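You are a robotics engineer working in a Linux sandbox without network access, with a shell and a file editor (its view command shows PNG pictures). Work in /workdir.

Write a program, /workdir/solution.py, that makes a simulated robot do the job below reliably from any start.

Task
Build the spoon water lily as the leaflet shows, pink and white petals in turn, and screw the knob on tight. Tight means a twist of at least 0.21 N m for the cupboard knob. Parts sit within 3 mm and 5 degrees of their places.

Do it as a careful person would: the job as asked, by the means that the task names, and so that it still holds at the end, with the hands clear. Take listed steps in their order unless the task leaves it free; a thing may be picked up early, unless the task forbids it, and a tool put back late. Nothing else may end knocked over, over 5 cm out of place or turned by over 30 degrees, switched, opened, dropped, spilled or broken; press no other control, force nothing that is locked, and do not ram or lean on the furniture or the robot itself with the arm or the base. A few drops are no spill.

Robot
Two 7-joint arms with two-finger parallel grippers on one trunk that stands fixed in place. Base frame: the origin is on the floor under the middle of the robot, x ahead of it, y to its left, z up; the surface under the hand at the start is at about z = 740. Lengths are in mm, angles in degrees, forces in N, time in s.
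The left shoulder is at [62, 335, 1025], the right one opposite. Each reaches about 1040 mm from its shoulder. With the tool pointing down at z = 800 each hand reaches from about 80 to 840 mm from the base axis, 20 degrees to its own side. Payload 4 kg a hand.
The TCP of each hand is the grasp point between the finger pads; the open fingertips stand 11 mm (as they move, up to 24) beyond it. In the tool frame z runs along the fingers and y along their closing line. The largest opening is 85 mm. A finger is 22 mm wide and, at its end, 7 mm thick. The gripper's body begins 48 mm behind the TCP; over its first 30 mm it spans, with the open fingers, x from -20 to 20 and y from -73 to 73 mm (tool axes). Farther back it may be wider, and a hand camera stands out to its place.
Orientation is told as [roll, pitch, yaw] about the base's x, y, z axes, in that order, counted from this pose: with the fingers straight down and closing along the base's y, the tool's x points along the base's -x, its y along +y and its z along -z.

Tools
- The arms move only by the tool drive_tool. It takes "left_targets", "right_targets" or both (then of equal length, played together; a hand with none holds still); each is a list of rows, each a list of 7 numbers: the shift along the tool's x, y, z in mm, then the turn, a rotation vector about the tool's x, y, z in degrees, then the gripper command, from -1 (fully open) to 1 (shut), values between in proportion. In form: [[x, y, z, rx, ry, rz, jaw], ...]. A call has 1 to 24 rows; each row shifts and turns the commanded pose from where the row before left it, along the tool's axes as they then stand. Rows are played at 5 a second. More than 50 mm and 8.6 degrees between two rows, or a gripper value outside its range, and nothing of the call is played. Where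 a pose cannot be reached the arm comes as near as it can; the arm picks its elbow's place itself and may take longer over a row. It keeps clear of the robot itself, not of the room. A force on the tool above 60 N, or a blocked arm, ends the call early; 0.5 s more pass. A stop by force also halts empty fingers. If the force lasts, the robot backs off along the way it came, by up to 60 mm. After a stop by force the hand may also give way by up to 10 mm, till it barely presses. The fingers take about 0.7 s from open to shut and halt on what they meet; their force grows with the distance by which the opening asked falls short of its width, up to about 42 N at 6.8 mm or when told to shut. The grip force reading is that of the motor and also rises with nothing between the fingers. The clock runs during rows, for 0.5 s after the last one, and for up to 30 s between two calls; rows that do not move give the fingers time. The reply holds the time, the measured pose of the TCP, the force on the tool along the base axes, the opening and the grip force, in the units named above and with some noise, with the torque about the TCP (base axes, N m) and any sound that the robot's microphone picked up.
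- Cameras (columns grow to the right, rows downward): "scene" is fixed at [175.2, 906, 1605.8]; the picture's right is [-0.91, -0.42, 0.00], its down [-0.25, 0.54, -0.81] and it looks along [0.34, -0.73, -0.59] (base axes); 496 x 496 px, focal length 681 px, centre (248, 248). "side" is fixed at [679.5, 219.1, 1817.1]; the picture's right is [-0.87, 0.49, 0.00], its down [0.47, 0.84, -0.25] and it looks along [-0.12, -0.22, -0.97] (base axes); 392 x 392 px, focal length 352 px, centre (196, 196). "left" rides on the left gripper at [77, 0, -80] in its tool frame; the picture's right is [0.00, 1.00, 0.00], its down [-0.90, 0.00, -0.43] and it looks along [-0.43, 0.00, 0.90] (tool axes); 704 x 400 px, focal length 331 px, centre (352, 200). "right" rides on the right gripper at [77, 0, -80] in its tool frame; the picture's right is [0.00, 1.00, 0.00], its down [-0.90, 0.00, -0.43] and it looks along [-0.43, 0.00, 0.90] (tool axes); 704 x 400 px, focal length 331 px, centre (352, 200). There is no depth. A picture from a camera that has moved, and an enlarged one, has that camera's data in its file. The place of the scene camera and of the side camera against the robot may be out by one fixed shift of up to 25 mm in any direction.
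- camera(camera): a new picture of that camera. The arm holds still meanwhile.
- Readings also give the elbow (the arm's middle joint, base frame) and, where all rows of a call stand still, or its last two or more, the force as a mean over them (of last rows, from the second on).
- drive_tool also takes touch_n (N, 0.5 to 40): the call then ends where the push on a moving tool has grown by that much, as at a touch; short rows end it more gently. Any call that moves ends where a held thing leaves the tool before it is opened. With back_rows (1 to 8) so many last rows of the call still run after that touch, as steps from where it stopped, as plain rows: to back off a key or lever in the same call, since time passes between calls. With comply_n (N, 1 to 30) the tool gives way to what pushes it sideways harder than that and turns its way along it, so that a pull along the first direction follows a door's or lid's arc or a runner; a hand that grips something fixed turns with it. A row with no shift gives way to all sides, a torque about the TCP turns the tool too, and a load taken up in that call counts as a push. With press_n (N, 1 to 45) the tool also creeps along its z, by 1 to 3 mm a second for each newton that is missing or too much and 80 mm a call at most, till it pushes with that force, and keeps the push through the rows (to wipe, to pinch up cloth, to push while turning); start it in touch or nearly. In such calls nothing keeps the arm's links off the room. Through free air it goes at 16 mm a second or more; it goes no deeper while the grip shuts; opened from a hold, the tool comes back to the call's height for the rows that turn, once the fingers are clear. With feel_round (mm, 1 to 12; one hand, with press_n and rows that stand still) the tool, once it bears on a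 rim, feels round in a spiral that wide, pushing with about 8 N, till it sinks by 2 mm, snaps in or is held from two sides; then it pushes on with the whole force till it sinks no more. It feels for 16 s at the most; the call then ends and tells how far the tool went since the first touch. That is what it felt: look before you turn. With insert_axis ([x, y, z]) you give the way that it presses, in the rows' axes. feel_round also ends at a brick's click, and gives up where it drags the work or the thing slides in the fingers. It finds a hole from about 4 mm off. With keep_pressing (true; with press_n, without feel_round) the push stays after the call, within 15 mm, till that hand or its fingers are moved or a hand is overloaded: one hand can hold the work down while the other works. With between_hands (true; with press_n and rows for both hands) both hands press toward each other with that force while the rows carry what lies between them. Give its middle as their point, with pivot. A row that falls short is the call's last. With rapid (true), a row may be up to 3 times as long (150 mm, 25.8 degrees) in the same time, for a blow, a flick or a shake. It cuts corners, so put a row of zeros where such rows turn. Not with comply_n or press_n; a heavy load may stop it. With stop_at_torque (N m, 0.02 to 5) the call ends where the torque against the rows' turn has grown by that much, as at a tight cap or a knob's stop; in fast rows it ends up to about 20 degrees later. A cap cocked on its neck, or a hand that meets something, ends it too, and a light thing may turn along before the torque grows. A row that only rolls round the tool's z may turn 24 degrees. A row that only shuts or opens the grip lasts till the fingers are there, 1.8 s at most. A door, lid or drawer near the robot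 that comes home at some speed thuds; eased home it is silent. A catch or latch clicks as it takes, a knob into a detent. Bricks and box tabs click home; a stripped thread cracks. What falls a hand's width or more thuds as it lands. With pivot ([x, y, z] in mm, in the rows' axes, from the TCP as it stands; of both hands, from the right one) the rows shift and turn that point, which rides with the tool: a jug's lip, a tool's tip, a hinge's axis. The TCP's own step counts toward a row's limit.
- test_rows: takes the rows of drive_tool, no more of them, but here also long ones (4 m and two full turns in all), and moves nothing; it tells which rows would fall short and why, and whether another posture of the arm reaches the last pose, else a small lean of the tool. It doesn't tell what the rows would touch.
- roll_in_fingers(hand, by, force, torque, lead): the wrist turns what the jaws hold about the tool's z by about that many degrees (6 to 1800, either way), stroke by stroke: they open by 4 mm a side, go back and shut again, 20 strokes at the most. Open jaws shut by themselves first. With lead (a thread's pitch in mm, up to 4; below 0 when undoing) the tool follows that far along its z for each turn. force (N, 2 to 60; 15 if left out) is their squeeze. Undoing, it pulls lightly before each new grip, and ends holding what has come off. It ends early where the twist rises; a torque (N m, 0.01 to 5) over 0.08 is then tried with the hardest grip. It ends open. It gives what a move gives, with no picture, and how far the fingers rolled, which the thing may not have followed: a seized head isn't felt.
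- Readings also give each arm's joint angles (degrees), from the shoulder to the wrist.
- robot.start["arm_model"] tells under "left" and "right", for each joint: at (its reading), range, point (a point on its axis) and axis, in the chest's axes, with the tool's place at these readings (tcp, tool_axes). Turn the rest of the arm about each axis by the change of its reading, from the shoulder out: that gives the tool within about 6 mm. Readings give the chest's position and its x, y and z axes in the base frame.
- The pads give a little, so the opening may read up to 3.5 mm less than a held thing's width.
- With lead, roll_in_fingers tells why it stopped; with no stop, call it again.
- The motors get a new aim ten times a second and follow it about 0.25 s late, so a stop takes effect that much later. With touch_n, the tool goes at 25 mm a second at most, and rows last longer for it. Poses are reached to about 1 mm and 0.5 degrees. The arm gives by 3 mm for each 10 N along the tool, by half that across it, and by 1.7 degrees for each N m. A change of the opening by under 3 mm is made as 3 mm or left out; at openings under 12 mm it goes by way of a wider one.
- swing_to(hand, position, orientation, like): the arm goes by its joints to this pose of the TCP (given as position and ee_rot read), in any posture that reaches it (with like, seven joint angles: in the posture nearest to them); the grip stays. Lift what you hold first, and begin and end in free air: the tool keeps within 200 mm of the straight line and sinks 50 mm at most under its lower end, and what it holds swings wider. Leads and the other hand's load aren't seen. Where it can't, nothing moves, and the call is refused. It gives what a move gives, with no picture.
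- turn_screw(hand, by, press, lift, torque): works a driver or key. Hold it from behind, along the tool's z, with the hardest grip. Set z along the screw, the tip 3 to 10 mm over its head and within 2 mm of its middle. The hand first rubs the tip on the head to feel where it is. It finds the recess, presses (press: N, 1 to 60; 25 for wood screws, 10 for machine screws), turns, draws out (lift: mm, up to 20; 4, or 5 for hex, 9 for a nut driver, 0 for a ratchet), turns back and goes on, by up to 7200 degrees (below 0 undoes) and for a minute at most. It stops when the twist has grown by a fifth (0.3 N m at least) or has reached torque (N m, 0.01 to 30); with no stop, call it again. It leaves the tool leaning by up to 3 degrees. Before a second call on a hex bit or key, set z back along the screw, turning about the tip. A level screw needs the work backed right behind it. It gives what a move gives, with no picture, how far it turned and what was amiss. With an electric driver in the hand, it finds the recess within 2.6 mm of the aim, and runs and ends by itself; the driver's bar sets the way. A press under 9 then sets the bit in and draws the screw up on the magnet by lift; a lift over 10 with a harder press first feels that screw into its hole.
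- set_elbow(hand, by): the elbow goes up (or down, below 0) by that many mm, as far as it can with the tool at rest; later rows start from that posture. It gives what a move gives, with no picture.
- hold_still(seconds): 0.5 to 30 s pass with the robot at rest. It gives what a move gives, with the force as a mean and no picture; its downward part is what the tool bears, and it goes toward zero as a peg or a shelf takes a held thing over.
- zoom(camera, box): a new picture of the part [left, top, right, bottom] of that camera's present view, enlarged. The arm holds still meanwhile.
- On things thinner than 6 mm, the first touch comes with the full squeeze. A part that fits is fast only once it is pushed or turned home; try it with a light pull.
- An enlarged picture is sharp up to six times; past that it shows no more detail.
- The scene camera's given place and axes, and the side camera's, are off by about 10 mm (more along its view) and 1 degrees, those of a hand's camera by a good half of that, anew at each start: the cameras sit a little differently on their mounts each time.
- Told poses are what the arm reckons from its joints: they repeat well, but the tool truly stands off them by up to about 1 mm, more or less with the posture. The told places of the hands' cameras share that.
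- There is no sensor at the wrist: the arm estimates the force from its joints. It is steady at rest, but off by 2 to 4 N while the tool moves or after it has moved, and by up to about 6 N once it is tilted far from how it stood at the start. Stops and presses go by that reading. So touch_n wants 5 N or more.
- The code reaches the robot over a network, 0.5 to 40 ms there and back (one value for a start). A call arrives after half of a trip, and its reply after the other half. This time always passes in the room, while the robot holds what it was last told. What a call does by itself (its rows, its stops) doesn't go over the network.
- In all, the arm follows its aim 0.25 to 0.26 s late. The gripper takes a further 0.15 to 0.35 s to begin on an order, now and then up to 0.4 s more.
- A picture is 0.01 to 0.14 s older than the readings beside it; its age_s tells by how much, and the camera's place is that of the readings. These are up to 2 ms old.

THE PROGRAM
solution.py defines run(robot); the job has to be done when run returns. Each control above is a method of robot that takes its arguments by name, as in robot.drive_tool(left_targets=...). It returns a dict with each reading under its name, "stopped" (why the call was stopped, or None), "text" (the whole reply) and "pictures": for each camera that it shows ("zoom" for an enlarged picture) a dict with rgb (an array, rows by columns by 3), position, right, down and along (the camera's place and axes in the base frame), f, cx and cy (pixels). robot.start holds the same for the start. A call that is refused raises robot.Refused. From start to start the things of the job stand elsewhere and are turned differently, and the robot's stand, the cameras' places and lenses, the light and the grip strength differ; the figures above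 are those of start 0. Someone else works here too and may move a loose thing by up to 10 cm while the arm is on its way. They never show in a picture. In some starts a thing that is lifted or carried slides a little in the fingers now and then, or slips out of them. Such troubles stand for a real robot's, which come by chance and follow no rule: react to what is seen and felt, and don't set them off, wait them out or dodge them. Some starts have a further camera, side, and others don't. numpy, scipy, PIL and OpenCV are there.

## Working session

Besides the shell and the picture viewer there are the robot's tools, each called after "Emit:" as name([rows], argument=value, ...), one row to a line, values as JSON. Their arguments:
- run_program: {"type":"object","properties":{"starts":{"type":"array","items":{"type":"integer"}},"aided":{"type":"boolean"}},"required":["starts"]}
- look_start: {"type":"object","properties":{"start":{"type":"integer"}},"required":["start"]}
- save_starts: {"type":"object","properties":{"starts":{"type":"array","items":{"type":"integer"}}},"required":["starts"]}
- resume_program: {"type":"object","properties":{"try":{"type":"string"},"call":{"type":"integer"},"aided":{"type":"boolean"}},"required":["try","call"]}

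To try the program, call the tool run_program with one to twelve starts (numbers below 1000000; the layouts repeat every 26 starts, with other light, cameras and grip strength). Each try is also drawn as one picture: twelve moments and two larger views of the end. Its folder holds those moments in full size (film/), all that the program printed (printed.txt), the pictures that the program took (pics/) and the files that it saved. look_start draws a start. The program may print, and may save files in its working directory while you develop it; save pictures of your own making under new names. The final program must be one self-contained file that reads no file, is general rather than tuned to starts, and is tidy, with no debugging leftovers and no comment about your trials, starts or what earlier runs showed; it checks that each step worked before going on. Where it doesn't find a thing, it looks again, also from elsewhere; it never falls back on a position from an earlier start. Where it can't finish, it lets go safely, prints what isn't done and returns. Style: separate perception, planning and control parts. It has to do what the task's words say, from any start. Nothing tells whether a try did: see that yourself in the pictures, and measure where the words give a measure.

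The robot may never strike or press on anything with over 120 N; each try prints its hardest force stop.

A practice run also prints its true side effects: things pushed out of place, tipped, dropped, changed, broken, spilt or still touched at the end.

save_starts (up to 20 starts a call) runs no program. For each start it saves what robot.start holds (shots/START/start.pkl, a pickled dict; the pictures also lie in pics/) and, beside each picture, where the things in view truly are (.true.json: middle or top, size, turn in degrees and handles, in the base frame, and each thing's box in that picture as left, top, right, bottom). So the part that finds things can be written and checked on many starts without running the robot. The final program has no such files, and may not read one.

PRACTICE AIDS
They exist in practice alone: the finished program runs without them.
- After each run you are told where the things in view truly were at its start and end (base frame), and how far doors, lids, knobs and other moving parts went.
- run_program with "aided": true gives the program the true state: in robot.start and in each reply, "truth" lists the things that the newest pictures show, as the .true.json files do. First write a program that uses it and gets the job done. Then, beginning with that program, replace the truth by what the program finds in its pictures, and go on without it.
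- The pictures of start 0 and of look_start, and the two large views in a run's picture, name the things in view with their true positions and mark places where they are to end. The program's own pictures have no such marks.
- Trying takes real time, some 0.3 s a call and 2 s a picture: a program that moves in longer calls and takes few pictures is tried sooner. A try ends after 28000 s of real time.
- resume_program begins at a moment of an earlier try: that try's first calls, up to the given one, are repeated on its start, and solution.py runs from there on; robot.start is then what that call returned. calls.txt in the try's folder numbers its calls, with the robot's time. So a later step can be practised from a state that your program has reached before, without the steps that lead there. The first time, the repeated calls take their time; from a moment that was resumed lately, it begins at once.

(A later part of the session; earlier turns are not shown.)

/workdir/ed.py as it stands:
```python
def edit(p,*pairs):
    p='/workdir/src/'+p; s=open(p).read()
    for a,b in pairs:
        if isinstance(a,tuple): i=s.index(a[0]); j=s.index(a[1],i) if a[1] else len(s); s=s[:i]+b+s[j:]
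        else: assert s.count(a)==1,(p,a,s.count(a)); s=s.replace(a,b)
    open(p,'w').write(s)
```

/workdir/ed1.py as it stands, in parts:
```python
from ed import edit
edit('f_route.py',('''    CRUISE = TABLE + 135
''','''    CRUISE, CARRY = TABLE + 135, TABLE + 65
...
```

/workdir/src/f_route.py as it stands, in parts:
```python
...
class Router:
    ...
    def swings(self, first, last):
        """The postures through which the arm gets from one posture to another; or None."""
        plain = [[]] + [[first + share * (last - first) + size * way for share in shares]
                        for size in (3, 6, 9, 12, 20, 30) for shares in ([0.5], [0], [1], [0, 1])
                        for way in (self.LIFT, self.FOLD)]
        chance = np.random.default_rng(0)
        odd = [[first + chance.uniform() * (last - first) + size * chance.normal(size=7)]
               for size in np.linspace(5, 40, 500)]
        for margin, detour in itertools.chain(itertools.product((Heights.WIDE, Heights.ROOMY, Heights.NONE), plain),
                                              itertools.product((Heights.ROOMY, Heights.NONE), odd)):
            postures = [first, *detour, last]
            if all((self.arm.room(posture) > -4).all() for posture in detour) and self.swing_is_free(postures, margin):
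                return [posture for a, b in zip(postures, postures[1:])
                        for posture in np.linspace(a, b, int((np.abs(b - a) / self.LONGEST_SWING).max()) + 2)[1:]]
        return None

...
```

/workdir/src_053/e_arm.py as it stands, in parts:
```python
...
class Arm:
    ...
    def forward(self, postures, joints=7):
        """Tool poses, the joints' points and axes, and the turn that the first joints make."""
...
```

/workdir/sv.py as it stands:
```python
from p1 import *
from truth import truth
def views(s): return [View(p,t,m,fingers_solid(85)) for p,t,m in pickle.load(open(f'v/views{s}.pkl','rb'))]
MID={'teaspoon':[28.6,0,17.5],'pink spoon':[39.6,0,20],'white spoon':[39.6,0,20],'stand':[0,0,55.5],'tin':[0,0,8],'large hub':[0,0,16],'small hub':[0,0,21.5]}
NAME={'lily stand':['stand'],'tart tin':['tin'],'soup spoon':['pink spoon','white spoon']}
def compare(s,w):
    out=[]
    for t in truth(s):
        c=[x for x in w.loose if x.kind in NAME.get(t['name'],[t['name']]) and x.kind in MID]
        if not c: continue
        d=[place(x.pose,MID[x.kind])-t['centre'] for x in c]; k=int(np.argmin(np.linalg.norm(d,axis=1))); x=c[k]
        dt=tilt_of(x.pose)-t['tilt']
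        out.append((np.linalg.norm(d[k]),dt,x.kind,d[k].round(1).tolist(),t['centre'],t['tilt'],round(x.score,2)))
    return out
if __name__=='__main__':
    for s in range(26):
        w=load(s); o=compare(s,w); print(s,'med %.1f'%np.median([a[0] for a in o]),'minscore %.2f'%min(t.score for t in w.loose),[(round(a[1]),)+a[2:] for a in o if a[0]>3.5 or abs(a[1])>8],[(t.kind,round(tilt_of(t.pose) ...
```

```bash
cd /workdir && sed -n 1,330p src/f_plan.py
```

```text
# ======================================================================================
# Planning: room for the hand
# ======================================================================================

def surface_points(piece, spacing):
    points = [piece.points]
    for a, b, c in piece.points[ConvexHull(piece.points).simplices]:
        count = int(np.linalg.norm([a - b, b - c, c - a], axis=1).max() / spacing) + 1
        u, v = np.nonzero(np.add.outer(range(count + 1), range(count + 1)) <= count)
        points.append(a + np.outer(u / count, b - a) + np.outer(v / count, c - a))
    points = np.vstack(points)
    return points[np.unique((points / spacing).round(), axis=0, return_index=True)[1]]


@functools.cache
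def hand_points(opening, coarse=False):
    """Points all over the hand; they lie closest at the fingertips."""
    points = []
    for piece in fingers_solid(opening).pieces + HAND_BODY.pieces:
        spacing = 20.0 if coarse else np.interp(piece.middle[2], [-200, -40, 0], [10, 6, 2.5])
        points += [piece.points, surface_points(piece, spacing)]
    return np.vstack(points).astype(np.float32)


def forearm_points(joints):
    """Points under the forearm, for each set of joint places."""
    axis = np.linspace(joints[:, 3], joints[:, 5], 4, axis=1)
    return (axis[:, :, None] + corners([-30, 30], [-30, 30], [-40])).reshape(len(joints), -1, 3)


MAP = Grid(*ROOM, 1.0)


@functools.lru_cache(maxsize=200)
def relief(kind, pose):
    """The height of a thing over the cells that it covers: a window of the map for each piece."""
    pose, windows = np.reshape(pose, (4, 4)), []
    for piece in SHAPES[kind].pieces:
        points = place(pose, piece.points)
        first, last = MAP.cells(points.min(0)), MAP.cells(points.max(0)) + 1
        cells = Grid(MAP.low + first, MAP.low + last, 1.0).points(0.0)
        planes = piece.planes @ inverse(pose)
        upward = np.where(np.abs(planes[:, 2]) < 1e-6, 1e-6, planes[:, 2])
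        levels = -(cells @ planes[:, :3].T + planes[:, 3]) / upward
        top, bottom = levels[..., upward > 0].min(2), levels[..., upward < 0].max(2)
        windows.append((tuple(map(slice, first, last)), np.where(top > bottom, top - TABLE, 0)))
    return windows


class Heights:
    """How high things stand over each cell of the table. A hand that is clear of these heights
    can go straight up."""

    # margins: aside, and above
    NONE, TIGHT, FAIR, ROOMY, WIDE, AMPLE = (0, -0.5), (1, 0.8), (3, 2.0), (7, 4.0), (30, 20.0), (70, 30.0)
    CROWDING = ((ROOMY, 0.0), (FAIR, 0.4), (TIGHT, 1.2), (NONE, 8.0))

    def __init__(self, ground, things):
        self.top = cv2.resize(ground.heights, MAP.shape[::-1], interpolation=cv2.INTER_NEAREST)
        for thing in things:
            for window, heights in relief(thing.kind, tuple(thing.pose.flat)):
                np.maximum(self.top[window], heights, out=self.top[window])
        self.grown = {}

    def with_margin(self, margin):
        if margin not in self.grown:
            sideways, upward = margin
            shape = cv2.MORPH_ELLIPSE if 1 < sideways < 5 else cv2.MORPH_RECT
            top = cv2.dilate(self.top, cv2.getStructuringElement(shape, (2 * sideways + 1,) * 2))
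            self.grown[margin] = TABLE + np.where(top > 0, top + upward, 1.0)
        return self.grown[margin]

    def room(self):
        """How far each cell is from anything that stands on the table."""
        return cv2.distanceTransform((self.top == 0).astype(np.uint8), cv2.DIST_L2, 5)

    def under(self, points, margin):
        cells = MAP.cells(points)
        return self.with_margin(margin)[cells[..., 0], cells[..., 1]]

    def clears(self, points, margin):
        """Whether all points along the last but one axis are free."""
        return (points[..., 2] > self.under(points, margin)).all(-1)

    def crowding(self, tools, points):
        """For each tool pose: 0 with room to spare, more with less room, and inf with none."""
        costs = []
        for tool in np.asarray(tools, np.float32):
            placed = points @ tool[:3, :3].T + tool[:3, 3]
            costs.append(next((cost for margin, cost in self.CROWDING if self.clears(placed, margin)), np.inf))
        return np.array(costs, float)


# ======================================================================================
# Planning: ways to hold the parts, and their seats
# ======================================================================================

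@dataclass(eq=False)
class Grasp:
    tool: np.ndarray            # in the thing's frame
    width: float
    opening: float              # on the way in
    cost: float
    firm: bool = True           # good for building the part in
    axial: bool = False         # the fingers slide on along their own length, not from above

    def backed(self, tool, distance):
        return tool @ shift(0, 0, -distance) if self.axial else raised(tool, distance)


def pinch(point, width, pitch, past, roll=0.0):
    """Both tool poses that close along y with the fingertips some way past a point."""
    lean = shift(point) @ turn(X, roll) @ turn(Y, pitch)
    return [lean @ turn(Z, side) @ TOOL_DOWN @ shift(0, 0, past - fingertip(width)) for side in (0, 180)]


def spoon_grasps(spoon):
    """By the stem for the slot; only to move a spoon, also askew, by the bend, the tang or the bowl."""
    width, (length, breadth) = spoon.width, spoon.bowl_size
    usual, opening, grasps = 0.85 * width - 1, width + 8, []
    for along, pitch, roll in itertools.product(usual + np.array([-2, 0, 1.5, 3.5, 6]), range(-60, 61, 5),
                                                (0, -15, 15, -30, 30)):
        firm = roll == 0 and -30 <= pitch <= 45
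        if firm or (along == usual and pitch % 10 == 0):
            cost = abs(pitch - 5) / 50 + abs(along - usual) / 15 + abs(roll) / 12
            grasps += [Grasp(tool, width, opening, cost, firm)
                       for tool in pinch(place(spoon.stem, along * X), width, pitch, 3.5 + abs(roll) / 9, roll)]
    for along, pitch, roll in itertools.product((-8, -5, 0), range(-70, 61, 10), (0, -20, 20)):
        grasps += [Grasp(tool, width, opening, 0.4 + abs(pitch) / 100 + abs(roll) / 12 + (along < -6), False)
                   for tool in pinch(place(spoon.stem, along * X), width, pitch, 5.5 - along / 3 + abs(roll) / 9, roll)]
    for pitch in range(130, 300, 5):
        grasps += [Grasp(tool, width, opening, 0.5, False) for tool in pinch(8 * Z, width, pitch, 4.0)]
    pads = surface_points(Convex(corners([-11, 11], [-width, width], fingertip(width) - np.array([0, 40]))), 2.0)
    grasps = [grasp for grasp in grasps if spoon.pieces[-1].distance(place(grasp.tool, pads)).min() > -0.3]
    for pitch in range(-45, 30, 10):
        grasps += [Grasp(tool, breadth, breadth + 8, 2.5 + abs(pitch + 15) / 30, False)
                   for tool in pinch(place(spoon.bowl, -0.06 * length * X), breadth, pitch, 5.0)]
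    return grasps


def round_grasps(width, depth, turns, firm_lean=30):
    """Across a round part, with the lowest corner of the pads at about that depth."""
    grasps = []
    for angle, lean in itertools.product(turns, range(-40, 41, 10)):
        aside = np.clip(lean / 4, -6, 6)
        point = (depth + (11 - abs(aside)) * abs(np.sin(np.radians(lean)))) * Z
        tool = turn(Z, angle) @ pinch(point, width, lean, 0.0)[0] @ shift(aside, 0, 0)
        grasps.append(Grasp(tool, width, width + 12, abs(lean) / 40, abs(lean) <= firm_lean))
    return grasps


def righting_grasps(width, height, turns):
    """Across a round part from any side, to set it upright again."""
    return [Grasp(turn(Z, angle) @ pinch(height * Z, width, lean, past)[0] @ shift(aside, 0, 0), width,
                  min(width + 12, WIDEST), 1 + abs(wrap(lean)) / 40 + abs(aside) / 16 - past / 10, False)
            for angle, lean, past, aside in itertools.product(turns, range(48, 314, 5), (2, 6), (-8, 0, 8))]


def rod_grasps():
    """As low as the parts on the rod allow."""
    return [Grasp(turn(Z, angle) @ pinch(height * Z, 6, lean, 0.0)[0], 6.0, 18.0, height / 50 + abs(lean) / 40, False)
            for angle, height, lean in itertools.product(range(0, 360, 30), (51, 62, 75, 101, 104), (0, -10, 10))]


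def rack_grasps(length):
    return [Grasp(turn(Z, 90) @ tool, 80.0, WIDEST, abs(along) / 100 + abs(lean) / 30, False)
            for along, lean in itertools.product(np.linspace(12 - length / 2, length / 2 - 12, 9), (0, -20, 20))
            for tool in pinch([along, 0, 10], 80, lean, 0.0)]


def tin_grasps():
    """By the sloping wall."""
    return [Grasp(turn(Z, angle) @ shift(50.4, 0, 9.0) @ turn(Y, 33.0) @ TOOL_DOWN @ turn(Z, side)
                  @ shift(0, 0, -fingertip(9)), 4.0, 12.0, 0.0, axial=True)
            for angle in range(0, 360, 18) for side in (-90, 90)]


@functools.cache
def grasps_of(kind):
    if "spoon" in kind:
        return spoon_grasps(SHAPES[kind])
    around, lobes = range(0, 360, 30), range(0, 360, 45)
    flats = np.add(around, 7.5)     # a boss that is gripped between its flats turns in the fingers
    return {"tin": tin_grasps,
            "large hub": lambda: round_grasps(30, 23, flats, 20) + righting_grasps(76, 10, around),
            "small hub": lambda: round_grasps(24, 29, flats) + round_grasps(24, 35, flats, -1)
            + righting_grasps(56, 10, around),
            "disc": lambda: round_grasps(52, 4.5, around, 20) + righting_grasps(52, 6, around),
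            "knob": lambda: round_grasps(31, 10, lobes, 0) + righting_grasps(31, 15.5, lobes),
            "stand": rod_grasps,
            "long rack": lambda: rack_grasps(230),
            "short rack": lambda: rack_grasps(146)}[kind]()


def firm_grasps(kind):
    return [grasp for grasp in grasps_of(kind) if grasp.firm]


def pushers(thing, way, level):
    """Ways to set the shut fingers down behind a spoon's bowl or bend, at a height over the table.
    Their leading edge must be too low to ride over what it meets."""
    tips = corners([-11, 11], [-7, 7], [fingertip(0)])
    leans = np.vstack([np.zeros(3), *(ring(angle, 0, 8) for angle in (9, 18, 36, 52))])
    across, grasps = np.cross(Z, way), []
    for aim, aside in itertools.product([thing.centre, place(thing.pose, thing.solid.bend * Z)], (0, -7, 7)):
        points = thing.points[thing.points[:, 2] > TABLE + level + 1] - (aim + aside * across) * [1, 1, 0]
        points = points[np.abs(points @ across) < 13]
        if not len(points):
            continue
        first = (points @ way).min()
        met = points[points @ way < first + 10, 2].max()
        for lean, yaw in itertools.product(leans, range(0, 360, 90)):
            tool = turn(lean) @ turn(Z, heading(way) + yaw) @ TOOL_DOWN
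            foot = place(tool, tips)
            spot = aim + (aside - (foot @ across).mean()) * across + (first - 6 - (foot @ way).max()) * way
            tool[:3, 3] = *spot[:2], TABLE + level - foot[:, 2].min()
            if place(tool, tips)[np.argsort(foot @ way)[2:], 2].max() < met - 2:
                cost = np.linalg.norm(lean) / 30 + abs(aside) / 12 + (0.3 if yaw % 180 == 0 else 0)
                grasps.append(Grasp(inverse(thing.pose) @ tool, 0.0, 0.0, cost, False))
    return grasps


@dataclass(eq=False)
class Seat:
    """Where a part is to end; it comes straight down to there from some height."""
    pose: np.ndarray
    rise: float
    entry: float = 0.0          # the height at which it begins to go in
    base: Thing = None          # the thing that takes it
    slot: int = None
    cost: float = 0.0


STEPS = (["stand"], ["tin"], ["large hub"], ["pink spoon", "white spoon"], ["small hub"], ["teaspoon"],
         ["disc"], ["knob"])
PARTS = sum(STEPS, [])
SPOONS = [kind for kind in PARTS if "spoon" in kind]
STACK = {"tin": 22.0, "large hub": 24.0, "small hub": 56.0, "disc": 89.7, "knob": 109.0}
KNOB_TRAVEL, KNOB_LEAD = 6.0, 1.0
SLOT_DEPTHS = {"large hub": 16.0, "small hub": 14.3}


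def slot_seat(hub, slot):
    depth = SLOT_DEPTHS[hub.kind]
    return Seat(hub.pose @ hub.solid.slots[slot] @ shift(0, 0, -depth), 40.0, depth, hub, slot)


def slot_of(spoon, hub):
    return int(np.argmin([np.linalg.norm((hub.pose @ slot - spoon.pose)[:3, 3]) for slot in hub.solid.slots]))


def white_heading(world):
    """The way in which a white petal points; a slot of the small hub is to stand in line with one."""
    hub, = world.built("large hub")
    return heading((hub.pose @ hub.solid.slots[slot_of(world.built("white spoon")[0], hub)])[:, 0])


def misalignment(world):
    """By how much the small hub has to be turned."""
    hub, = world.built("small hub")
    return wrap(white_heading(world) - heading(hub.pose[:, 0]), 30)


def seats_for(kind, world):
    """The places in the lily that may take a part now."""
    if "spoon" in kind:
        hub, = world.built(hub_for(kind))
        taken = {slot_of(spoon, hub): spoon.kind for spoon in world.petals_of(hub)}
        return [slot_seat(hub, slot) for slot in range(len(hub.solid.slots)) if slot not in taken and (
            kind == "teaspoon" or all(((slot - other) % 2 == 0) == (kind == its) for other, its in taken.items()))]
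    stand, = world.built("stand")
    first = white_heading(world) if kind == "small hub" else 0.0
    entry = ROD_TOP - STACK[kind]
    return [Seat(shift(stand.pose[:3, 3] + STACK[kind] * Z) @ turn(Z, first + angle), entry + 12, entry, stand)
            for angle in range(0, 360, 30)]


# ======================================================================================
# Planning: which hand takes which part, and where it puts it
# ======================================================================================

PARKED = {"left": np.array([300.0, 380, 960]), "right": np.array([300.0, -380, 960])}
LILY_PULLS = np.vstack([ring(length, 0, 12) for length in (25, 45, 70, 100, 130)])


@dataclass
class Pick:
    hand: str
    thing: Thing
    grasp: Grasp
    seats: list                 # where the thing is wanted
    direct: bool                # or else it is first put down somewhere better
    cost: float
    pull: np.ndarray = None     # if given, the thing is not lifted but dragged by this much


class Planner:
    """Costs are small numbers for easy moves, and inf for what can't be done."""

    STEEPEST = 64.0             # the tool's greatest lean
    RACK_PLAY = 32.0            # how far a rack may be moved in all
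    WORKABLE, PUSH, DETOUR, SHOVE = 3.0, 4.5, 6.0, 6.0

    def __init__(self, world, arms):
        self.world, self.arms = world, arms
        self.failures = {hand: [] for hand in arms}     # tool poses at which something went wrong
        self.lily_costs = {}

    def heights(self, *without):
        return Heights(self.world.ground, self.world.others(*without))

    def final_heights(self, *without):
        """The same, with the lily as large as it will be."""
        finished = [Thing("finished lily", thing.pose) for thing in self.world.things if thing.kind == "stand"]
        return Heights(self.world.ground, self.world.others(*without) + finished)

    def lasting_heights(self):
        """The same, without the lily and its parts."""
        return self.heights(*self.world.lily, *self.world.lying(*PARTS))

    def reach(self, hand, paths, heights):
        """Postures along short paths of the tool, and their strain."""
        arm = self.arms[hand]
        postures, strain = arm.postures_along(paths)
        joints = arm.forward(np.nan_to_num(postures[:, -1]))[1]
        ends = np.stack([joints[:, 5], np.asarray(paths)[:, -1, :3, 3]], 1)
        other = PARKED["left" if hand == "right" else "right"]
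```

```bash
cd /workdir && sed -n 330,630p src/f_plan.py; cat hooks.py build.py
```

```text
        other = PARKED["left" if hand == "right" else "right"]
        free = (heights.clears(forearm_points(joints), Heights.WIDE)
                & (np.linalg.norm((ends - other)[..., :2], axis=2) > 230).all(1))
        return postures, np.where(free, strain, np.inf)

    def descents(self, tools, openings, rise, heights, hands=None):
        """The cost, for each hand and tool pose, of coming straight down to it."""
        tools, openings = np.asarray(tools), np.broadcast_to(openings, len(tools))
        costs = np.full((len(self.arms), len(tools)), np.inf)
        upright = np.flatnonzero(-tools[:, 2, 2] > np.cos(np.radians(self.STEEPEST)))
        paths = np.stack([shift(0, 0, rise) @ tools, tools], 1)
        for row, hand in enumerate(self.arms):
            if len(upright) and hand in (hands or self.arms):
                costs[row, upright] = self.reach(hand, paths[upright], heights)[1]
            for failure in self.failures[hand]:
                gaps = (tools - failure) / [1, 1, 1, 40]
                costs[row] += (np.linalg.norm(gaps, axis=(1, 2)) < 0.4) + (np.linalg.norm(gaps[..., 3], axis=1) < 0.6)
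        for k in np.flatnonzero(np.isfinite(costs).any(0)):
            lean = angle_between(tools[k, :3, 2], -Z)
            costs[:, k] += heights.crowding([tools[k]], hand_points(round(openings[k])))[0] + (lean / 70) ** 4
        return costs

    def pick_costs(self, thing, grasps, heights):
        """By hand and grasp."""
        pose = settled(thing.kind, thing.pose)
        tools, openings = [pose @ grasp.tool for grasp in grasps], [grasp.opening for grasp in grasps]
        return self.descents(tools, openings, 35.0, heights) + [grasp.cost for grasp in grasps]

    def seat_costs(self, grasps, seats, heights, hands=None):
        """By hand, grasp and seat."""
        tools = [seat.pose @ grasp.tool for grasp in grasps for seat in seats]
        openings = np.repeat([grasp.width for grasp in grasps], len(seats))
        costs = self.descents(tools, openings, seats[0].rise, heights, hands)
        return costs.reshape(len(self.arms), len(grasps), len(seats)) + [seat.cost for seat in seats]

    def best_seat(self, hand, load, width, seats):
        """The easiest of these seats for a thing as it is held, if it can be brought to any."""
        costs = self.seat_costs([Grasp(inverse(load.pose), width, width, 0.0)], seats, self.heights(), [hand])
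        return seats[costs.min(0).argmin()] if np.isfinite(costs.min()) else None

    def pick_cost(self, hand, thing, grasp):
        return self.pick_costs(thing, [grasp], self.heights(thing))[list(self.arms).index(hand), 0]

    def lily_cost(self, pull=np.zeros(3)):
        """The cost of the hardest seat that is still to be filled, if the lily were moved by so much."""
        stand, petals_lack = shift(pull) @ self.world.lily[0].pose, len(self.world.built("teaspoon")) < 6
        case = (*(stand[:2, 3] / 6).round(), petals_lack)
        if case not in self.lily_costs:
            heights = self.lasting_heights()
            costs = [0.0 if heights.clears(place(stand, ring(112, 55)), Heights.FAIR) else np.inf]
            tops = [Seat(raised(stand, STACK["knob"]) @ turn(Z, angle), 35.0) for angle in (0, 20)]
            costs.append(self.seat_costs(firm_grasps("knob"), tops, heights).min())
            if petals_lack and np.isfinite(costs).all():
                hubs = [raised(stand, STACK["small hub"]) @ turn(Z, angle) for angle in range(0, 360, 15)]
                grasps, slots = firm_grasps("teaspoon"), [slot_seat(Thing("small hub", hub), 0) for hub in hubs]
                placing = self.seat_costs(grasps, slots, heights).min(0)
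                costs += list((placing.T + [grasp.cost for grasp in grasps]).min(1))
            self.lily_costs[case] = max(costs)
        return self.lily_costs[case]

    def stand_pick(self):
        """The next move to get the lily to where the hands can work all round it; None if it is there,
        or can't be brought there."""
        if self.lily_cost() < self.WORKABLE:
            return None
        pulls = [pull for pull in LILY_PULLS if pull[0] < 1 and self.lily_cost(pull) < self.WORKABLE]
        return self.lily_move(sorted(pulls, key=lambda pull: self.lily_cost(pull) + np.linalg.norm(pull) / 60), 0.0)

    def lily_move(self, pulls, cost, spared=None):
        """The first of these moves of the lily that can be made, or the clearing of its way; or None."""
        stand, lasting = self.world.lily[0], self.lasting_heights()
        outline = place(stand.pose, np.vstack([ring(60, 2, 90), ring(105, 46, 60)]))
        for pull in pulls:
            swept = (outline + np.linspace(8 * unit(pull), pull, 8)[:, None]).reshape(-1, 3)
            if lasting.clears(swept, Heights.TIGHT) and self.lily_cost(pull) < max(self.WORKABLE, self.lily_cost()):
                blocking = [thing for thing in self.world.lying(*PARTS) if thing is not spared
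                            and not Heights(self.world.ground, [thing]).clears(swept, Heights.FAIR)]
                pick = (self.detour(blocking[0], [], False) if blocking
                        else self.drag_by(stand, grasps_of("stand"), pull, cost, self.world.lily))
                if pick:
                    return pick
        return None

    def lining_pick(self):
        """A way to grip the small hub on the rod if it has to be turned; or None."""
        hub = self.world.crown
        if hub.kind != "small hub" or abs(misalignment(self.world)) < 3:
            return None
        grasps = grasps_of(hub.kind)
        costs = self.pick_costs(hub, grasps, self.heights(hub))
        hand, grasp = np.unravel_index(costs.argmin(), costs.shape)
        return Pick(list(self.arms)[hand], hub, grasps[grasp], [], False, costs.min()) if costs.min() < 4 else None

    def clearing_pick(self):
        """A way to move a part aside that the petals would hem in; or None."""
        for thing in self.world.lying(*PARTS):
            if np.linalg.norm(thing.middle - self.world.lily[0].middle) < 200:
                now, then = (self.pick_costs(thing, firm_grasps(thing.kind), heights(thing)).min()
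                             for heights in (self.heights, self.final_heights))
                pick = (then > now + 0.8 or then > 3) and self.detour(thing, [])
                if pick:
                    return pick
        return None

    def next_pick(self, kinds, busy):
        """The best part of these kinds to take next, so that the later ones can be placed as well."""
        things = self.world.lying(*kinds)
        grasps = firm_grasps(kinds[0])
        allowed = {kind: seats_for(kind, self.world) for kind in kinds}
        seats = list({(seat.slot if seat.slot is not None else seat): seat
                      for kind in kinds for seat in allowed[kind]}.values())
        placing = self.seat_costs(grasps, seats, self.heights())
        change = np.array([0.0 if hand == busy else 0.3 for hand in self.arms])[:, None]
        totals = np.array([(self.pick_costs(thing, grasps, self.heights(thing)) + change)[..., None] + placing
                           for thing in things])
        direct = totals.min((1, 2))
        costs = np.minimum(direct, np.minimum(placing.min((0, 1)), 100) + self.DETOUR)
        pairs = self.assignment(things, seats, allowed, costs)
        for row, column in sorted(pairs, key=lambda pair: costs[pair]):
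            thing, seat, cost = things[row], seats[column], costs[row, column]
            if cost == direct[row, column]:
                hand, grasp = np.unravel_index(totals[row, ..., column].argmin(), placing.shape[:2])
                return Pick(list(self.arms)[hand], thing, grasps[grasp], [seat], True, cost)
            pick = self.detour(thing, seats if seat.slot is None else [seat])
            if pick:
                return pick
        return None

    @staticmethod
    def assignment(things, seats, allowed, costs):
        """Pairs of a part and a seat. Petals of two colours may begin at the even or the odd slots."""
        options = []
        for parity in (0, 1):
            fitting = np.array([[seat.slot is None or (
                seat.slot in [other.slot for other in allowed[thing.kind]]
                and (len(allowed) == 1 or (seat.slot % 2 == parity) == (thing.kind == "pink spoon")))
                for seat in seats] for thing in things])
            table = np.where(fitting, costs, 1e4)
            pairs = list(zip(*linear_sum_assignment(table)))
            options.append((sum(table[pair] for pair in pairs), [pair for pair in pairs if fitting[pair]]))
        return min(options)[1]

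    def free_spots(self, radius, heights, count=4):
        """Bare places of the table, away from its edges, that both hands reach well."""
        room = heights.room[::10, ::10]
        points = Grid(*ROOM, 10.0).points(TABLE) - [4.5, 4.5, 0]
        inset = self.world.ground.inset(points)
        merit = (np.minimum(room, radius + 60) - 0.2 * np.linalg.norm(points[..., :2] - [480, 0], axis=2)
                 + 0.5 * np.minimum(inset, 220))
        merit[(room < radius + 10) | (inset < 130)] = -np.inf
        spots = []
        while len(spots) < count and np.isfinite(merit.max()):
            spots.append(points[np.unravel_index(merit.argmax(), merit.shape)])
            merit[np.linalg.norm(points - spots[-1], axis=2) < 110] = -np.inf
        return spots

    def rests(self, kind, tips, grasps, wanted, moved):
        """Ways to put a part down, with what it then costs to bring it to a wanted seat by one of the grasps.
        Let go with any of the tips, it comes to lie with the first one."""
        placing = self.seat_costs(grasps, wanted, self.heights(moved)).min(2) if wanted else np.inf
        if np.isinf(placing).all():
            placing = np.zeros((len(self.arms), len(grasps)))
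        useful = np.unique(np.argsort(placing + [grasp.cost for grasp in grasps], axis=1)[:, :12])
        heights, seats = self.final_heights(moved), []
        for spot, angle in itertools.product(self.free_spots(SHAPES[kind].radius, heights), range(0, 360, 45)):
            poses = [turn(Z, angle) @ tip for tip in tips]
            poses = [shift(*(spot - place(pose, SHAPES[kind].middle))[:2], -height_over_table(kind, pose)) @ pose
                     for pose in poses]
            picking = self.pick_costs(Thing(kind, poses[0]), [grasps[k] for k in useful], heights)
            cost = (picking + placing[:, useful]).min()
            seats += [Seat(pose, 35.0, cost=cost + angle_between(pose[:3, 2], poses[0][:3, 2]) / 20) for pose in poses]
        return seats

    def resting_seats(self, kind, wanted, moved=None):
        """Sets of ways to put a part down, the best set first: upright; for a round part, so askew that it
        falls upright; and toppled, but with room to be turned over."""
        def pitched(*pitches, spins=(0,)):
            return [turn(Y, pitch) @ turn(Z, spin) for pitch in pitches for spin in spins]

        def from_above(pitch):
            return [grasp for grasp in grasps_of(kind) if (turn(Y, pitch) @ grasp.tool)[2, 2] < -0.55]

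        tips = pitched(25, 5, 50, 72, 88) if "spoon" in kind else pitched(0)
        upright = self.rests(kind, tips, firm_grasps(kind), wanted, moved)
        yield upright
        if "spoon" in kind:
            steep = [seat for seat in upright[:80] if tilt_of(seat.pose) > 60]
            yield self.rests(kind, pitched(193.5, 170, 215), from_above(193.5), steep, moved)
        else:
            spins = range(0, 360, 45 if kind == "knob" else 30)
            yield self.rests(kind, tips + pitched(20, 45, 56, 61, 66, spins=spins), firm_grasps(kind), wanted, moved)
            for pitch in LOOKS[kind].topples:
                yield self.rests(kind, pitched(pitch, spins=spins), from_above(pitch), [], moved)

    def detour(self, thing, wanted, may_shove=True):
        """The best way to move a part that can't be brought to its seat as it lies; or None."""
        grasps = grasps_of(thing.kind)
        picking = self.pick_costs(thing, grasps, self.heights(thing))
        picks = self.relays(thing, picking, wanted)
        hemmed_in = not picks or (picking - [grasp.cost for grasp in grasps]).min() > 2
        if "spoon" in thing.kind and (hemmed_in or picking.min() > 1.5):
            picks += self.pushes(thing)
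        if hemmed_in and may_shove and all(pick.cost > self.SHOVE for pick in picks):
            picks += self.shoves(thing)
        return min(picks, key=lambda pick: pick.cost, default=None)

    def shoves(self, thing):
        """Ways to move a neighbour away from a part that it hems in: the lily, a rack or another part."""
        def gap(group, pull=np.zeros(3)):
            cells = MAP.cells(thing.points[::3] - pull)
            return rooms[group][cells[:, 0], cells[:, 1]].min()

        groups = [tuple(self.world.lily)] + [(other,) for other in self.world.loose if other is not thing]
        rooms = {group: Heights(Ground(), group).room for group in groups
                 if np.linalg.norm(group[0].middle - thing.middle) < 230}
        picks = []
        for group in (group for group in rooms if gap(group) < 45):
            other, freed = group[0], self.pick_costs(thing, grasps_of(thing.kind), self.heights(thing, *group)).min()
            cost = self.SHOVE + min(freed, 6) / 2
            if other.kind == "stand":
                away = [pull for pull in LILY_PULLS if gap(group, pull) > gap(group) + 15]
                away.sort(key=lambda pull: 0.2 * np.linalg.norm(pull) - min(gap(group, pull), 60))
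                pick = self.lily_move(away, cost - 2, thing)
            elif "rack" in other.kind:
                away = [pull for pull in ring(25, 0, 12) if gap(group, pull) > gap(group) + 12]
                pick = self.rack_move(other, sorted(away, key=lambda pull: -gap(group, pull)), cost - 1)
            else:
                pick = self.detour(other, [], False)
            picks += [replace(pick, cost=max(pick.cost, cost))] if pick else []
        return picks

    def rack_move(self, rack, pulls, cost):
        """The first of these small moves of a rack that can be made; or None."""
        others = self.heights(rack, *self.world.lying(*SPOONS), *self.world.lily[1:])
        outline = place(rack.pose, surface_points(rack.solid.pieces[0], 8.0) * [1, 1, 0] + 2 * Z)
        allowed = (pull for pull in pulls if np.linalg.norm(self.world.moved[rack.kind] + pull) < self.RACK_PLAY
                   and others.clears(outline + pull, Heights.TIGHT))
        return next(filter(None, (self.drag_by(rack, grasps_of(rack.kind), pull, cost) for pull in allowed)), None)

    def relays(self, thing, picking, wanted):
        """For each hand the best way to take a part and put it down better."""
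        grasps, heights, picks = grasps_of(thing.kind), self.heights(thing), []
        for rests in self.resting_seats(thing.kind, wanted, thing) if np.isfinite(picking.min()) else []:
            for row, hand in enumerate(self.arms):
                best = [k for k in np.argsort(picking[row]) if np.isfinite(picking[row, k])]
                for some in (best[first:first + 10] for first in range(0, len(best), 10)):
                    placing = self.seat_costs([grasps[k] for k in some], rests, heights, [hand])
                    costs = picking[row, some] + placing[row].min(1)
                    if np.isfinite(costs.min()):
                        picks.append(Pick(hand, thing, grasps[some[costs.argmin()]], wanted, False, costs.min()))
                        break
            if picks:
                break
        return picks

    def pushes(self, thing):
        """Ways to push a spoon that is hemmed in over the table, to where it has more room."""
        def merit(pull):
            cells = MAP.cells(spine + pull)
            return (min(room[cells[:, 0], cells[:, 1]].min(), 55) - 0.1 * np.linalg.norm(pull) - 0.05 * pull[0]
                    + 0.3 * min(self.world.ground.inset(thing.centre + pull) - 130, 0))

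        def is_free(pull):
            return low.clears(spine + np.linspace(10 * unit(pull), pull, 20)[:, None], Heights.NONE).all()

        bend = place(thing.pose, thing.solid.bend * Z)
        spine = np.vstack([np.linspace(bend, thing.centre + 0.3 * (thing.centre - bend), 6),
                           place(thing.pose, [2, 0, thing.solid.bend / 2])])
        spine[:, 2] = np.maximum(spine[:, 2] + 2, TABLE + 8)
        room = self.final_heights(thing).room
        low, picks = self.heights(*self.world.lying(*SPOONS), *self.world.lily[1:]), []
        pulls = [max(filter(is_free, np.outer((30, 50, 75, 100, 130), way)), key=merit, default=0 * way)
                 for way in ring(1, 0, 32)]
        for pull in sorted(pulls, key=merit, reverse=True):
            cost = self.PUSH + (50 - merit(pull)) / 25
            if merit(pull) > merit(0 * pull) + 3 and all(cost + 0.5 < pick.cost for pick in picks):
                grasps = [grasp for level in (2.0, RACK_HEIGHT + 2) for grasp in pushers(thing, unit(pull), level)]
                picks += filter(None, [grasps and self.drag_by(thing, grasps, pull + 6 * unit(pull), cost)])
        return picks

    def drag_by(self, thing, grasps, pull, cost, riders=()):
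        """The best of these grasps for one pull or push; or None."""
        heights, opening = self.heights(thing, *riders), grasps[0].opening
        tools, body = thing.pose @ np.array([grasp.tool for grasp in grasps]), hand_points(round(opening))
        crowding = self.heights(thing if opening else None).crowding(tools, body)
        for share in np.linspace(1, 0, 7):
            free = crowding < 5
            crowding[free] = np.maximum(crowding[free], heights.crowding(shift(share * pull) @ tools[free], body))
        costs = crowding + [cost + grasp.cost for grasp in grasps]
        best = [k for k in np.argsort(costs)[:60] if crowding[k] < 5]
        if not best:
            return None
        strains = [self.descents(ends, opening, 35.0, heights) - heights.crowding(ends, body)
                   for ends in (tools[best], shift(pull) @ tools[best])]
        costs = costs[best] + np.mean(strains, axis=0)
        hand, grasp = np.unravel_index(costs.argmin(), costs.shape)
        if np.isfinite(costs.min()):
            return Pick(list(self.arms)[hand], thing, grasps[best[grasp]], [], False, costs.min(), pull)
        return None
import pickle,time,os,traceback,builtins,zlib,base64
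_S=pickle.loads(zlib.decompress(base64.b64decode(_RESUME))) if _RESUME else None
np.set_printoptions(precision=2,suppress=True,linewidth=200)
_STOP=10**9
_LOG=open('log.txt','w'); _T={'calls':_S['calls'] if _S else 0,'job':None,'n':0,'fit':None}
def _log(*a):
    j=_T['job']; builtins.print(f"[{_T['calls']} {j.hand.readings['time_s'] if j else 0:.0f}s]",*a,file=_LOG,flush=True)
def print(*a): _log('PRINT',*a); builtins.print(f"[{_T['calls']}]",*[str(x)[:110] for x in a])
def _pd(p): return f"{p[:3,3].round(1)} yaw{heading(p[:,0]):.1f} tilt{tilt_of(p):.1f}"
class _Robot:
    def __init__(s,r):
        s._r=r; s.start=dict(r.start); s.Refused=r.Refused
        if _S: s.start.update(arm_model=_S['start']['arm_model'],pictures={n:{**p,'rgb':np.zeros((400,704,3),np.uint8)} for n,p in _S['start']['pictures'].items()}); s.start={**_S['start'],**s.start}; s.start.update(r.hold_still(seconds=0.5) if 'left_position' not in r.start else {}) 
        _T['start']={**{k:v for k,v in s.start.items() if k not in('pictures','truth')},'pictures':{n:{a:b for a,b in p.items() if a!='rgb'} for n,p in s.start['pictures'].items() if n in('left','right')}}
    def __getattr__(s,n):
        def f(**k):
            try: r=getattr(s._r,n)(**k)
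            except s.Refused as e:
                h=_T['job'].hand; _log('   REFUSED',n,e,'from',h.posture,h.pose[:3,3],{a:np.array(b) for a,b in k.items() if a in('like','position','orientation')},'other',[(o.posture,o.pose[:3,3]) for o in _T['job'].hands.values() if o is not h]); raise
            _T['calls']+=1
            hp=r.get('hardest press of base, trunk or arm so far',_T.get('hp'))
            if hp!=_T.get('hp'):
                _T['hp']=hp; print('PRESS',hp,n); _log('   PRESS',hp,n,{a:np.array(b) for a,b in k.items() if a in('like','position','orientation')},'before',_T.get('last'),'now',[(r.get(h+'_joint angles'),r.get(h+'_position'),r.get(h+'_elbow')) for h in('left','right')])
            _T['last']=[(r.get(h+'_joint angles'),r.get(h+'_position')) for h in('left','right')]
            if _T['calls']>_STOP: raise SystemExit
            if r.get('stopped') or 'sound' in str(list(r)) or n=='roll_in_fingers' or 'feel_round' in k:
                h=_T['job'].hand.name; _log('   call',n,{a:b for a,b in k.items() if a in('touch_n','press_n','feel_round','stop_at_torque')},'stopped:',str(r.get('stopped')).replace('the force on the tool changed by as much as was asked','touch').split('; the commanded')[0],{a:b for a,b in r.items() if not a.startswith(('left','right','chest')) and not a.startswith(('stopped','hardest')) and a not in('text','pictures','time_s','truth')},r.get(h+'_position'),r.get(h+'_force'),r.get(h+'_width'),r.get(h+'_ft_torque'))
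            return r
        return f
def _draw(view,solid,pose,tag):
    img=view.rgb[:,:,::-1].copy(); l,d,o,t=solid.visible_edges(place(inverse(pose),view.eye),1.5); P=place(pose,l)
    for u in view.project(P[view.shows(P)]): cv2.circle(img,(int(u[0]*16),int(u[1]*16)),10,(0,255,0),-1,cv2.LINE_AA,4)
    os.makedirs('fit',exist_ok=True); cv2.imwrite(f"fit_{_T['calls']:04d}_{tag}.jpg",img,[1,80])
_fs,_bf=fit_solid,best_fit
def fit_solid(solid,pose,views,*a,**k):
    f=_fs(solid,pose,views,*a,**k); _T['fit']=(solid,views[-1],f); return f
def best_fit(solid,poses,views,*a,**k):
    f=_bf(solid,poses,views,*a,**k); _T['fit']=(solid,views[-1],f); return f
def _wrap(cls,name,before=None,after=None,pic=False):
    old=getattr(cls,name)
    def f(s,*a,**k):
        b=before(s,*a,**k) if before else None; t=time.process_time()
        try: r=old(s,*a,**k)
        except Setback:
            if pic and _T['fit']: so,v,ft=_T['fit']; _draw(v,so,ft.pose,name+'_FAIL'); _log('  ',name,'FAIL score %.2f n%d'%(ft.score,ft.count),_pd(ft.pose))
            raise
        sc=''
        if pic: so,v,ft=_T['fit']; sc='score %.2f n%d'%(ft.score,ft.count); _draw(v,so,ft.pose,name)
        if after: _log('  ',name,after(s,b,r,*a,**k),sc,'cpu%.0f'%(time.process_time()-t) if time.process_time()-t>3 else '')
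        return r
    setattr(cls,name,f)
def _dd(a,b): d=inverse(a)@b; return f"d={d[:3,3]} r={rotation_vector(d).round(1)}"
def _gd(g,T): u=-g.tool[:3,2]; return 'pitch%.0f roll%.0f w%.0f lean%.0f'%(np.degrees(np.arctan2(u[0],u[2])),np.degrees(np.arcsin(u[1])),g.width,angle_between(T[:3,2],-Z))
def _state(j):
    w=j.world; pickle.dump({'fixed':[(t.kind,t.pose,t.score) for t in w.fixed],'loose':[(t.kind,t.pose,t.score) for t in w.loose],'lily':[(t.kind,t.pose,t.score) for t in w.lily],'H':w.ground.heights.astype(np.int16),'E':w.ground.edges,'mounts':{n:h.mount for n,h in j.hands.items()},'hand':j.hand.name,'start':_T['start']},open(f"state_{_T['calls']:04d}.pkl",'wb'))
_wrap(Job,'reach_for',lambda s,p:(_log('TAKE',p.hand,p.thing.kind,_pd(p.thing.pose),_gd(p.grasp,p.thing.pose@p.grasp.tool),'direct' if p.direct else 'DRAG' if p.pull is not None else 'RELAY' if p.seats else 'CLEAR','slot',p.seats[0].slot if p.seats else None,'cost %.1f'%p.cost),_state(s)))
_wrap(Job,'take',None,lambda s,b,r,p:f'width {s.hand.opening}')
_wrap(Job,'drag',None,lambda s,b,r,p:f'pull {p.pull} moved {dict(s.world.moved)}')
_wrap(Job,'lose',lambda s,t,why:_log('   LOSE',t.kind,_pd(t.pose),'opening',s.hand.opening))
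_wrap(Job,'let_go',lambda s,r:s.hand.pose@s.world.held.pose,lambda s,b,r,*a:_pd(b))
_wrap(Job,'recover',lambda s:(_state(s),_log('   at',s.hand.name,s.hand.posture.round(),s.hand.pose[:3,3].round(),'open',s.hand.opening)))
_rv=World.review
def _review(w,views):
    old=list(w.loose); P={t:t.pose for t in old}; _rv(w,views)
    ch=[f'-{t.kind} {_pd(t.pose)}' for t in old if t not in w.loose]+[f'+{t.kind} {_pd(t.pose)} s{t.score:.2f}' for t in w.loose if t not in old]+[f'~{t.kind} {_dd(P[t],t.pose)}' for t in w.loose if t in old and t.pose is not P[t]]
    if ch and len(views)<6: _log('   review','; '.join(ch))
World.review=_review
_wrap(Job,'close_in',lambda s,t,g:t.pose,lambda s,b,r,t,g:_dd(b,t.pose),True)
_wrap(Job,'check_hold',lambda s:(s.world.held.pose,s.firm),lambda s,b,r:_dd(b[0],s.world.held.pose)+(' UNFIRM' if b[1] and not s.firm else ''),True)
_wrap(Job,'measure_base',lambda s,t,*a:t.pose,lambda s,b,r,t,*a:_dd(b,t.pose),True)
_wrap(Job,'insert',None,lambda s,b,r,seat:'slot %s lean %.0f '%(r.slot,angle_between(s.hand.pose[:3,2],-Z))+_dd(r.pose,s.hand.pose@s.world.held.pose)+f' F={s.hand.reading("force")}')
def _cf(s,b,r,kind,seats,views):
    if r: t=s.world.lily[-1]; return _dd(min(seats,key=lambda q:np.linalg.norm(q.pose-t.pose)).pose,_T['fit'][2].pose if len(seats)==1 else t.pose)
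    return 'FAIL '+kind+' '+_pd(_T['fit'][2].pose)
_wrap(Job,'confirm',None,_cf,True)
_wrap(Job,'line_up',lambda s,p:misalignment(s.world),lambda s,b,r,p:'LINE %.1f -> %.1f'%(b,misalignment(s.world)),True)
_wrap(Job,'push',None,lambda s,b,r,p:f'pull {p.pull}')
_wrap(Job,'calibrate_on',None,lambda s,b,r,t:f'{t.kind} {_pd(t.pose)} {r} {_dd(CAMERA_MOUNT,s.hand.mount)} miss {_T.get("miss")}')
_fm=fit_mount
def fit_mount(m): r=_fm(m); _T['miss']=(len(m),round(r[1],2)); return r
_wrap(Job,'survey',None,lambda s,b,r:f'missing {s.world.missing()}')
_wrap(Job,'look_over',None,lambda s,b,r,p,*a:f'{p.round()} {s.world.missing()}')
_wrap(Job,'tighten',lambda s:s.hand.pose,lambda s,b,r:f'{r:.3f} {_dd(b,s.hand.pose)}')
_wrap(Job,'find_lily',lambda s:s.world.crown.pose,lambda s,b,r:_dd(b,s.world.crown.pose),True)
_init=Job.__init__
def _i(s,r):
    _init(s,r); _T['job']=s
    if _S:
        w=s.world; w.fixed,w.loose,w.lily=([Thing(*t) for t in _S[k]] for k in('fixed','loose','lily')); w.ground.heights=_S['H'].astype(np.float32); w.ground.edges=_S['E']; w.ground.walls=_S['E'][_S['E'][:,2]<-450]
        for n,h in s.hands.items(): h.mount=_S['mounts'][n]
        s.hand=s.hands[_S['hand']]
Job.__init__=_i
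_run=run
def run(robot):
    try: _run(_Robot(robot))
    except Exception: _log(traceback.format_exc()); raise
    finally: _state(_T['job']); _log('END cpu %.0f'%time.process_time())
import sys,glob,pickle,base64,zlib,re
src=''.join(open(f).read() for f in sorted(glob.glob('/workdir/src/*.py')))
extra=''
st=[a for a in sys.argv[1:] if a.endswith('.pkl')]
if len(sys.argv)>1:
    blob=None
    if st:
        S=pickle.load(open(st[0],'rb')); S['calls']=int(re.findall(r'state_(\d+)',st[0])[0])
        blob=base64.b64encode(zlib.compress(pickle.dumps(S))).decode()
    extra=f'\n\n_RESUME={blob!r}\n'
open('/workdir/solution.py','w').write(src+extra+''.join('\n\n'+open(f).read() for f in sys.argv[1:] if f.endswith('.py')))
compile(open('/workdir/solution.py').read(),'s','exec')
```

```bash
cd /workdir && export PYTHONPATH=/workdir && python - <<'E'
from ed import edit
edit('f_route.py',("""                        for way in (self.LIFT, self.FOLD)]
""","""                        for way in (self.LIFT, self.FOLD)]
        plain.sort(key=lambda detour: self.arm.forward(np.array([first, *detour, last]))[0][:, 2, 3].max())
"""))
E
python build.py hooks.py && time python d7.py
```

```text
Traceback (most recent call last):
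  File "/workdir/d7.py", line 2, in <module>
    from vw import *
  File "/workdir/vw.py", line 1, in <module>
    from u5 import *
  File "/workdir/u5.py", line 1, in <module>
    from sv import *
  File "/workdir/sv.py", line 1, in <module>
    from p1 import *
  File "/workdir/p1.py", line 1, in <module>
    from dev import *
  File "/workdir/dev.py", line 2, in <module>
    from mont import mont
  File "/workdir/mont.py", line 1, in <module>
    import sys, cv2, numpy as np
ModuleNotFoundError: No module named 'cv2'

real	0m0.036s
user	0m0.035s
sys	0m0.000s
```

```bash
cd /workdir && echo $PYTHONPATH; grep -n "plain.sort" src/f_route.py; time python d7.py
```

```text
70:        plain.sort(key=lambda detour: self.arm.forward(np.array([first, *detour, last]))[0][:, 2, 3].max())
96 [134.79 139.32   1.82   0.07 110.11 128.71   2.36   0.08] [157.66 220.77   6.     0.23 145.92 199.61   6.     0.25]
real	0m55.031s
user	0m54.730s
sys	0m0.708s
```

```bash
cd /workdir && cat y2.py; ls runs/053_start155/state_15* ; (nohup python y2.py 0 3 5 8 11 14 17 20 23 25 > y2.out 2>&1 &) ; python build.py hooks.py runs/053_start155/state_1537.pkl; sed -n '/^\[15[0-9][0-9]/p' runs/053_start155/log.txt | cut -c1-170 | head -40
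```

```text
from sv import *
import sys
for s in map(int,sys.argv[1:]):
    t0=time.time(); w=World(); w.survey(views(s))
    pickle.dump(([(t.kind,t.pose,t.score) for t in w.fixed],[(t.kind,t.pose,t.score) for t in w.loose],w.ground.heights,w.ground.edges),open(f'v/w{s}.pkl','wb'))
    try: o=compare(s,w)
    except Exception as e: o=[(0,0)]
    print(s,'missing',w.missing(),'leaflet',len(w.fixed),'med %.1f'%np.median([a[0] for a in o]),'minscore %.2f'%min(t.score for t in w.loose),[(round(a[0]),round(a[1]),a[2]) for a in o if a[0]>5 or abs(a[1])>8],[(t.kind,round(tilt_of(t.pose))) for t in w.loose if tilt_of(t.pose)>(40 if 'spoon' in t.kind else 5)],'%.0fs'%(time.time()-t0),flush=True)
runs/053_start155/state_1537.pkl
runs/053_start155/state_1566.pkl
runs/053_start155/state_1595.pkl
[1504 2094s]    close_in d=[-0.36  2.48 -1.53] r=[ 0.  -0.   0.2] score 0.44 n153 
[1510 2101s]    check_hold d=[-0.07 -1.12 -1.73] r=[-2.   0.4 -0.3] score 0.53 n97 
[1510 2101s]    take width 31.2  
[1515 2114s]    check_hold d=[1.48 0.99 2.67] r=[-0.8 -5.2  1.2] score 0.55 n95 
[1520 2122s]    let_go [400.4   0.5 740.3] yaw0.3 tilt0.2  
[1537 2135s]    review +knob [399.8  -1.2 740. ] yaw-0.4 tilt0.0 s0.81
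[1537 2135s]    look_over [400.   1. 752.] []  
[1537 2135s] TAKE right knob [399.8  -1.2 740. ] yaw-0.4 tilt0.0 pitch-0 roll-0 w31 lean0 direct slot None cost 1.0
[1548 2153s]    close_in d=[-1.32  0.36 -2.26] r=[ 0.  -0.   0.8] score 0.53 n174 
[1556 2162s]    check_hold d=[ 0.91 -0.6  -1.05] r=[-0.2 -2.4 -0.2] score 0.55 n97 
[1556 2162s]    take width 31.2  
[1560 2168s]    measure_base d=[0.45 0.05 0.22] r=[-0. -0. -0.] score 0.67 n23 
[1562 2169s]    check_hold d=[ 0.25  0.05 -0.52] r=[ 0.2  0.1 -0.1] score 0.54 n98 
[1566 2173s]    check_hold d=[-0.04 -0.01  0.21] r=[-0.2 -0.2 -0.4] UNFIRM score 0.50 n98 
[1566 2173s] PRINT Trying again: the knob has slid in the fingers.
[1566 2173s]    at right [ 29.  51.  -3.  54.   1.  76. 149.] [594.  -8. 899.] open 31.2
[1572 2184s]    check_hold d=[-0.26 -0.05  0.31] r=[0.  0.2 0.5] score 0.55 n96 
[1577 2191s]    let_go [400.1   0.2 740.8] yaw-0.4 tilt0.3  
[1595 2205s]    review +knob [400.    0.7 740. ] yaw-1.4 tilt0.0 s0.81
[1595 2205s]    look_over [400.   0. 753.] []  cpu3
[1595 2205s] TAKE left knob [400.    0.7 740. ] yaw-1.4 tilt0.0 pitch-0 roll-0 w31 lean0 direct slot None cost 1.3
```

Emit:
resume_program(try="053_start155", call=1537)

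```text
start 155: the program ran to its end; ended at 2301 s after 71 calls; force stops 0; side effects: none; picture: runs/054_start155/film.png
truly, at the start (base frame, mm): lily stand middle [593.0, -8.0, 795.0], turned -177.0 degrees; tart tin middle [380.0, -110.0, 748.0], turned -69.0 degrees; large hub middle [454.0, -316.0, 756.0], turned 22.0 degrees; soup spoon middle [467.0, 97.0, 743.0], turned -101.0 degrees; soup spoon middle [380.0, 184.0, 743.0], turned -93.0 degrees; soup spoon middle [733.0, 30.0, 743.0], turned -137.0 degrees; soup spoon middle [610.0, 123.0, 761.0], turned 93.0 degrees; soup spoon middle [790.0, 343.0, 743.0], turned -145.0 degrees; soup spoon middle [464.0, 406.0, 743.0], turned -145.0 degrees; soup spoon middle [746.0, 110.0, 743.0], turned 129.0 degrees; soup spoon middle [454.0, 292.0, 743.0], turned -168.0 degrees; small hub middle [671.0, -419.0, 761.0], turned 46.0 degrees; teaspoon middle [777.0, -424.0, 742.0], turned 109.0 degrees; teaspoon middle [657.0, -112.0, 742.0], turned -13.0 degrees; teaspoon middle [546.0, -212.0, 742.0], turned 18.0 degrees; teaspoon middle [613.0, -126.0, 742.0], turned 162.0 degrees
truly, at the end (base frame, mm): lily stand middle [593.0, -8.0, 795.0], turned -177.0 degrees; tart tin middle [594.0, -8.0, 770.0], turned -42.0 degrees; large hub middle [594.0, -8.0, 780.0], turned -120.0 degrees; soup spoon middle [534.0, 27.0, 787.0], turned 150.0 degrees; soup spoon middle [577.0, 59.0, 787.0], turned 105.0 degrees; soup spoon middle [653.0, -44.0, 787.0], turned -30.0 degrees; soup spoon middle [612.0, -76.0, 787.0], turned -75.0 degrees; soup spoon middle [559.0, -69.0, 787.0], turned -120.0 degrees; soup spoon middle [527.0, -26.0, 787.0], turned -165.0 degrees; soup spoon middle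 [629.0, 51.0, 787.0], turned 60.0 degrees; soup spoon middle [661.0, 8.0, 787.0], turned 15.0 degrees; small hub middle [593.0, -9.0, 818.0], turned 28.0 degrees; teaspoon middle [595.0, 40.0, 817.0], turned 88.0 degrees; teaspoon middle [636.0, 14.0, 817.0], turned 28.0 degrees; teaspoon middle [592.0, -58.0, 817.0], turned -92.0 degrees; teaspoon middle [635.0, -35.0, 817.0], turned -32.0 degrees
[1545] Trying again: the knob lies otherwise than it seemed.
[1550] Trying again: the arm finds no way there.
[1554] Trying again: swing_to was refused: it found no way there; nothing moved.
[1559] Trying again: the arm finds no way there.
[1560] Trying again: the arm finds no way there.
[1564] Trying again: swing_to was refused: it found no way there; nothing moved.
[1569] Trying again: the arm finds no way there.
[1570] Trying again: the arm finds no way there.
[1574] Trying again: swing_to was refused: it found no way there; nothing moved.
[1579] Trying again: the arm finds no way there.
[1580] Trying again: the arm finds no way there.
[1585] Trying again: swing_to was refused: it found no way there; nothing moved.
[1590] Trying again: the arm finds no way there.
[1591] Trying again: the arm finds no way there.
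[1592] Stopped: a step keeps failing. Not built in: knob.
```

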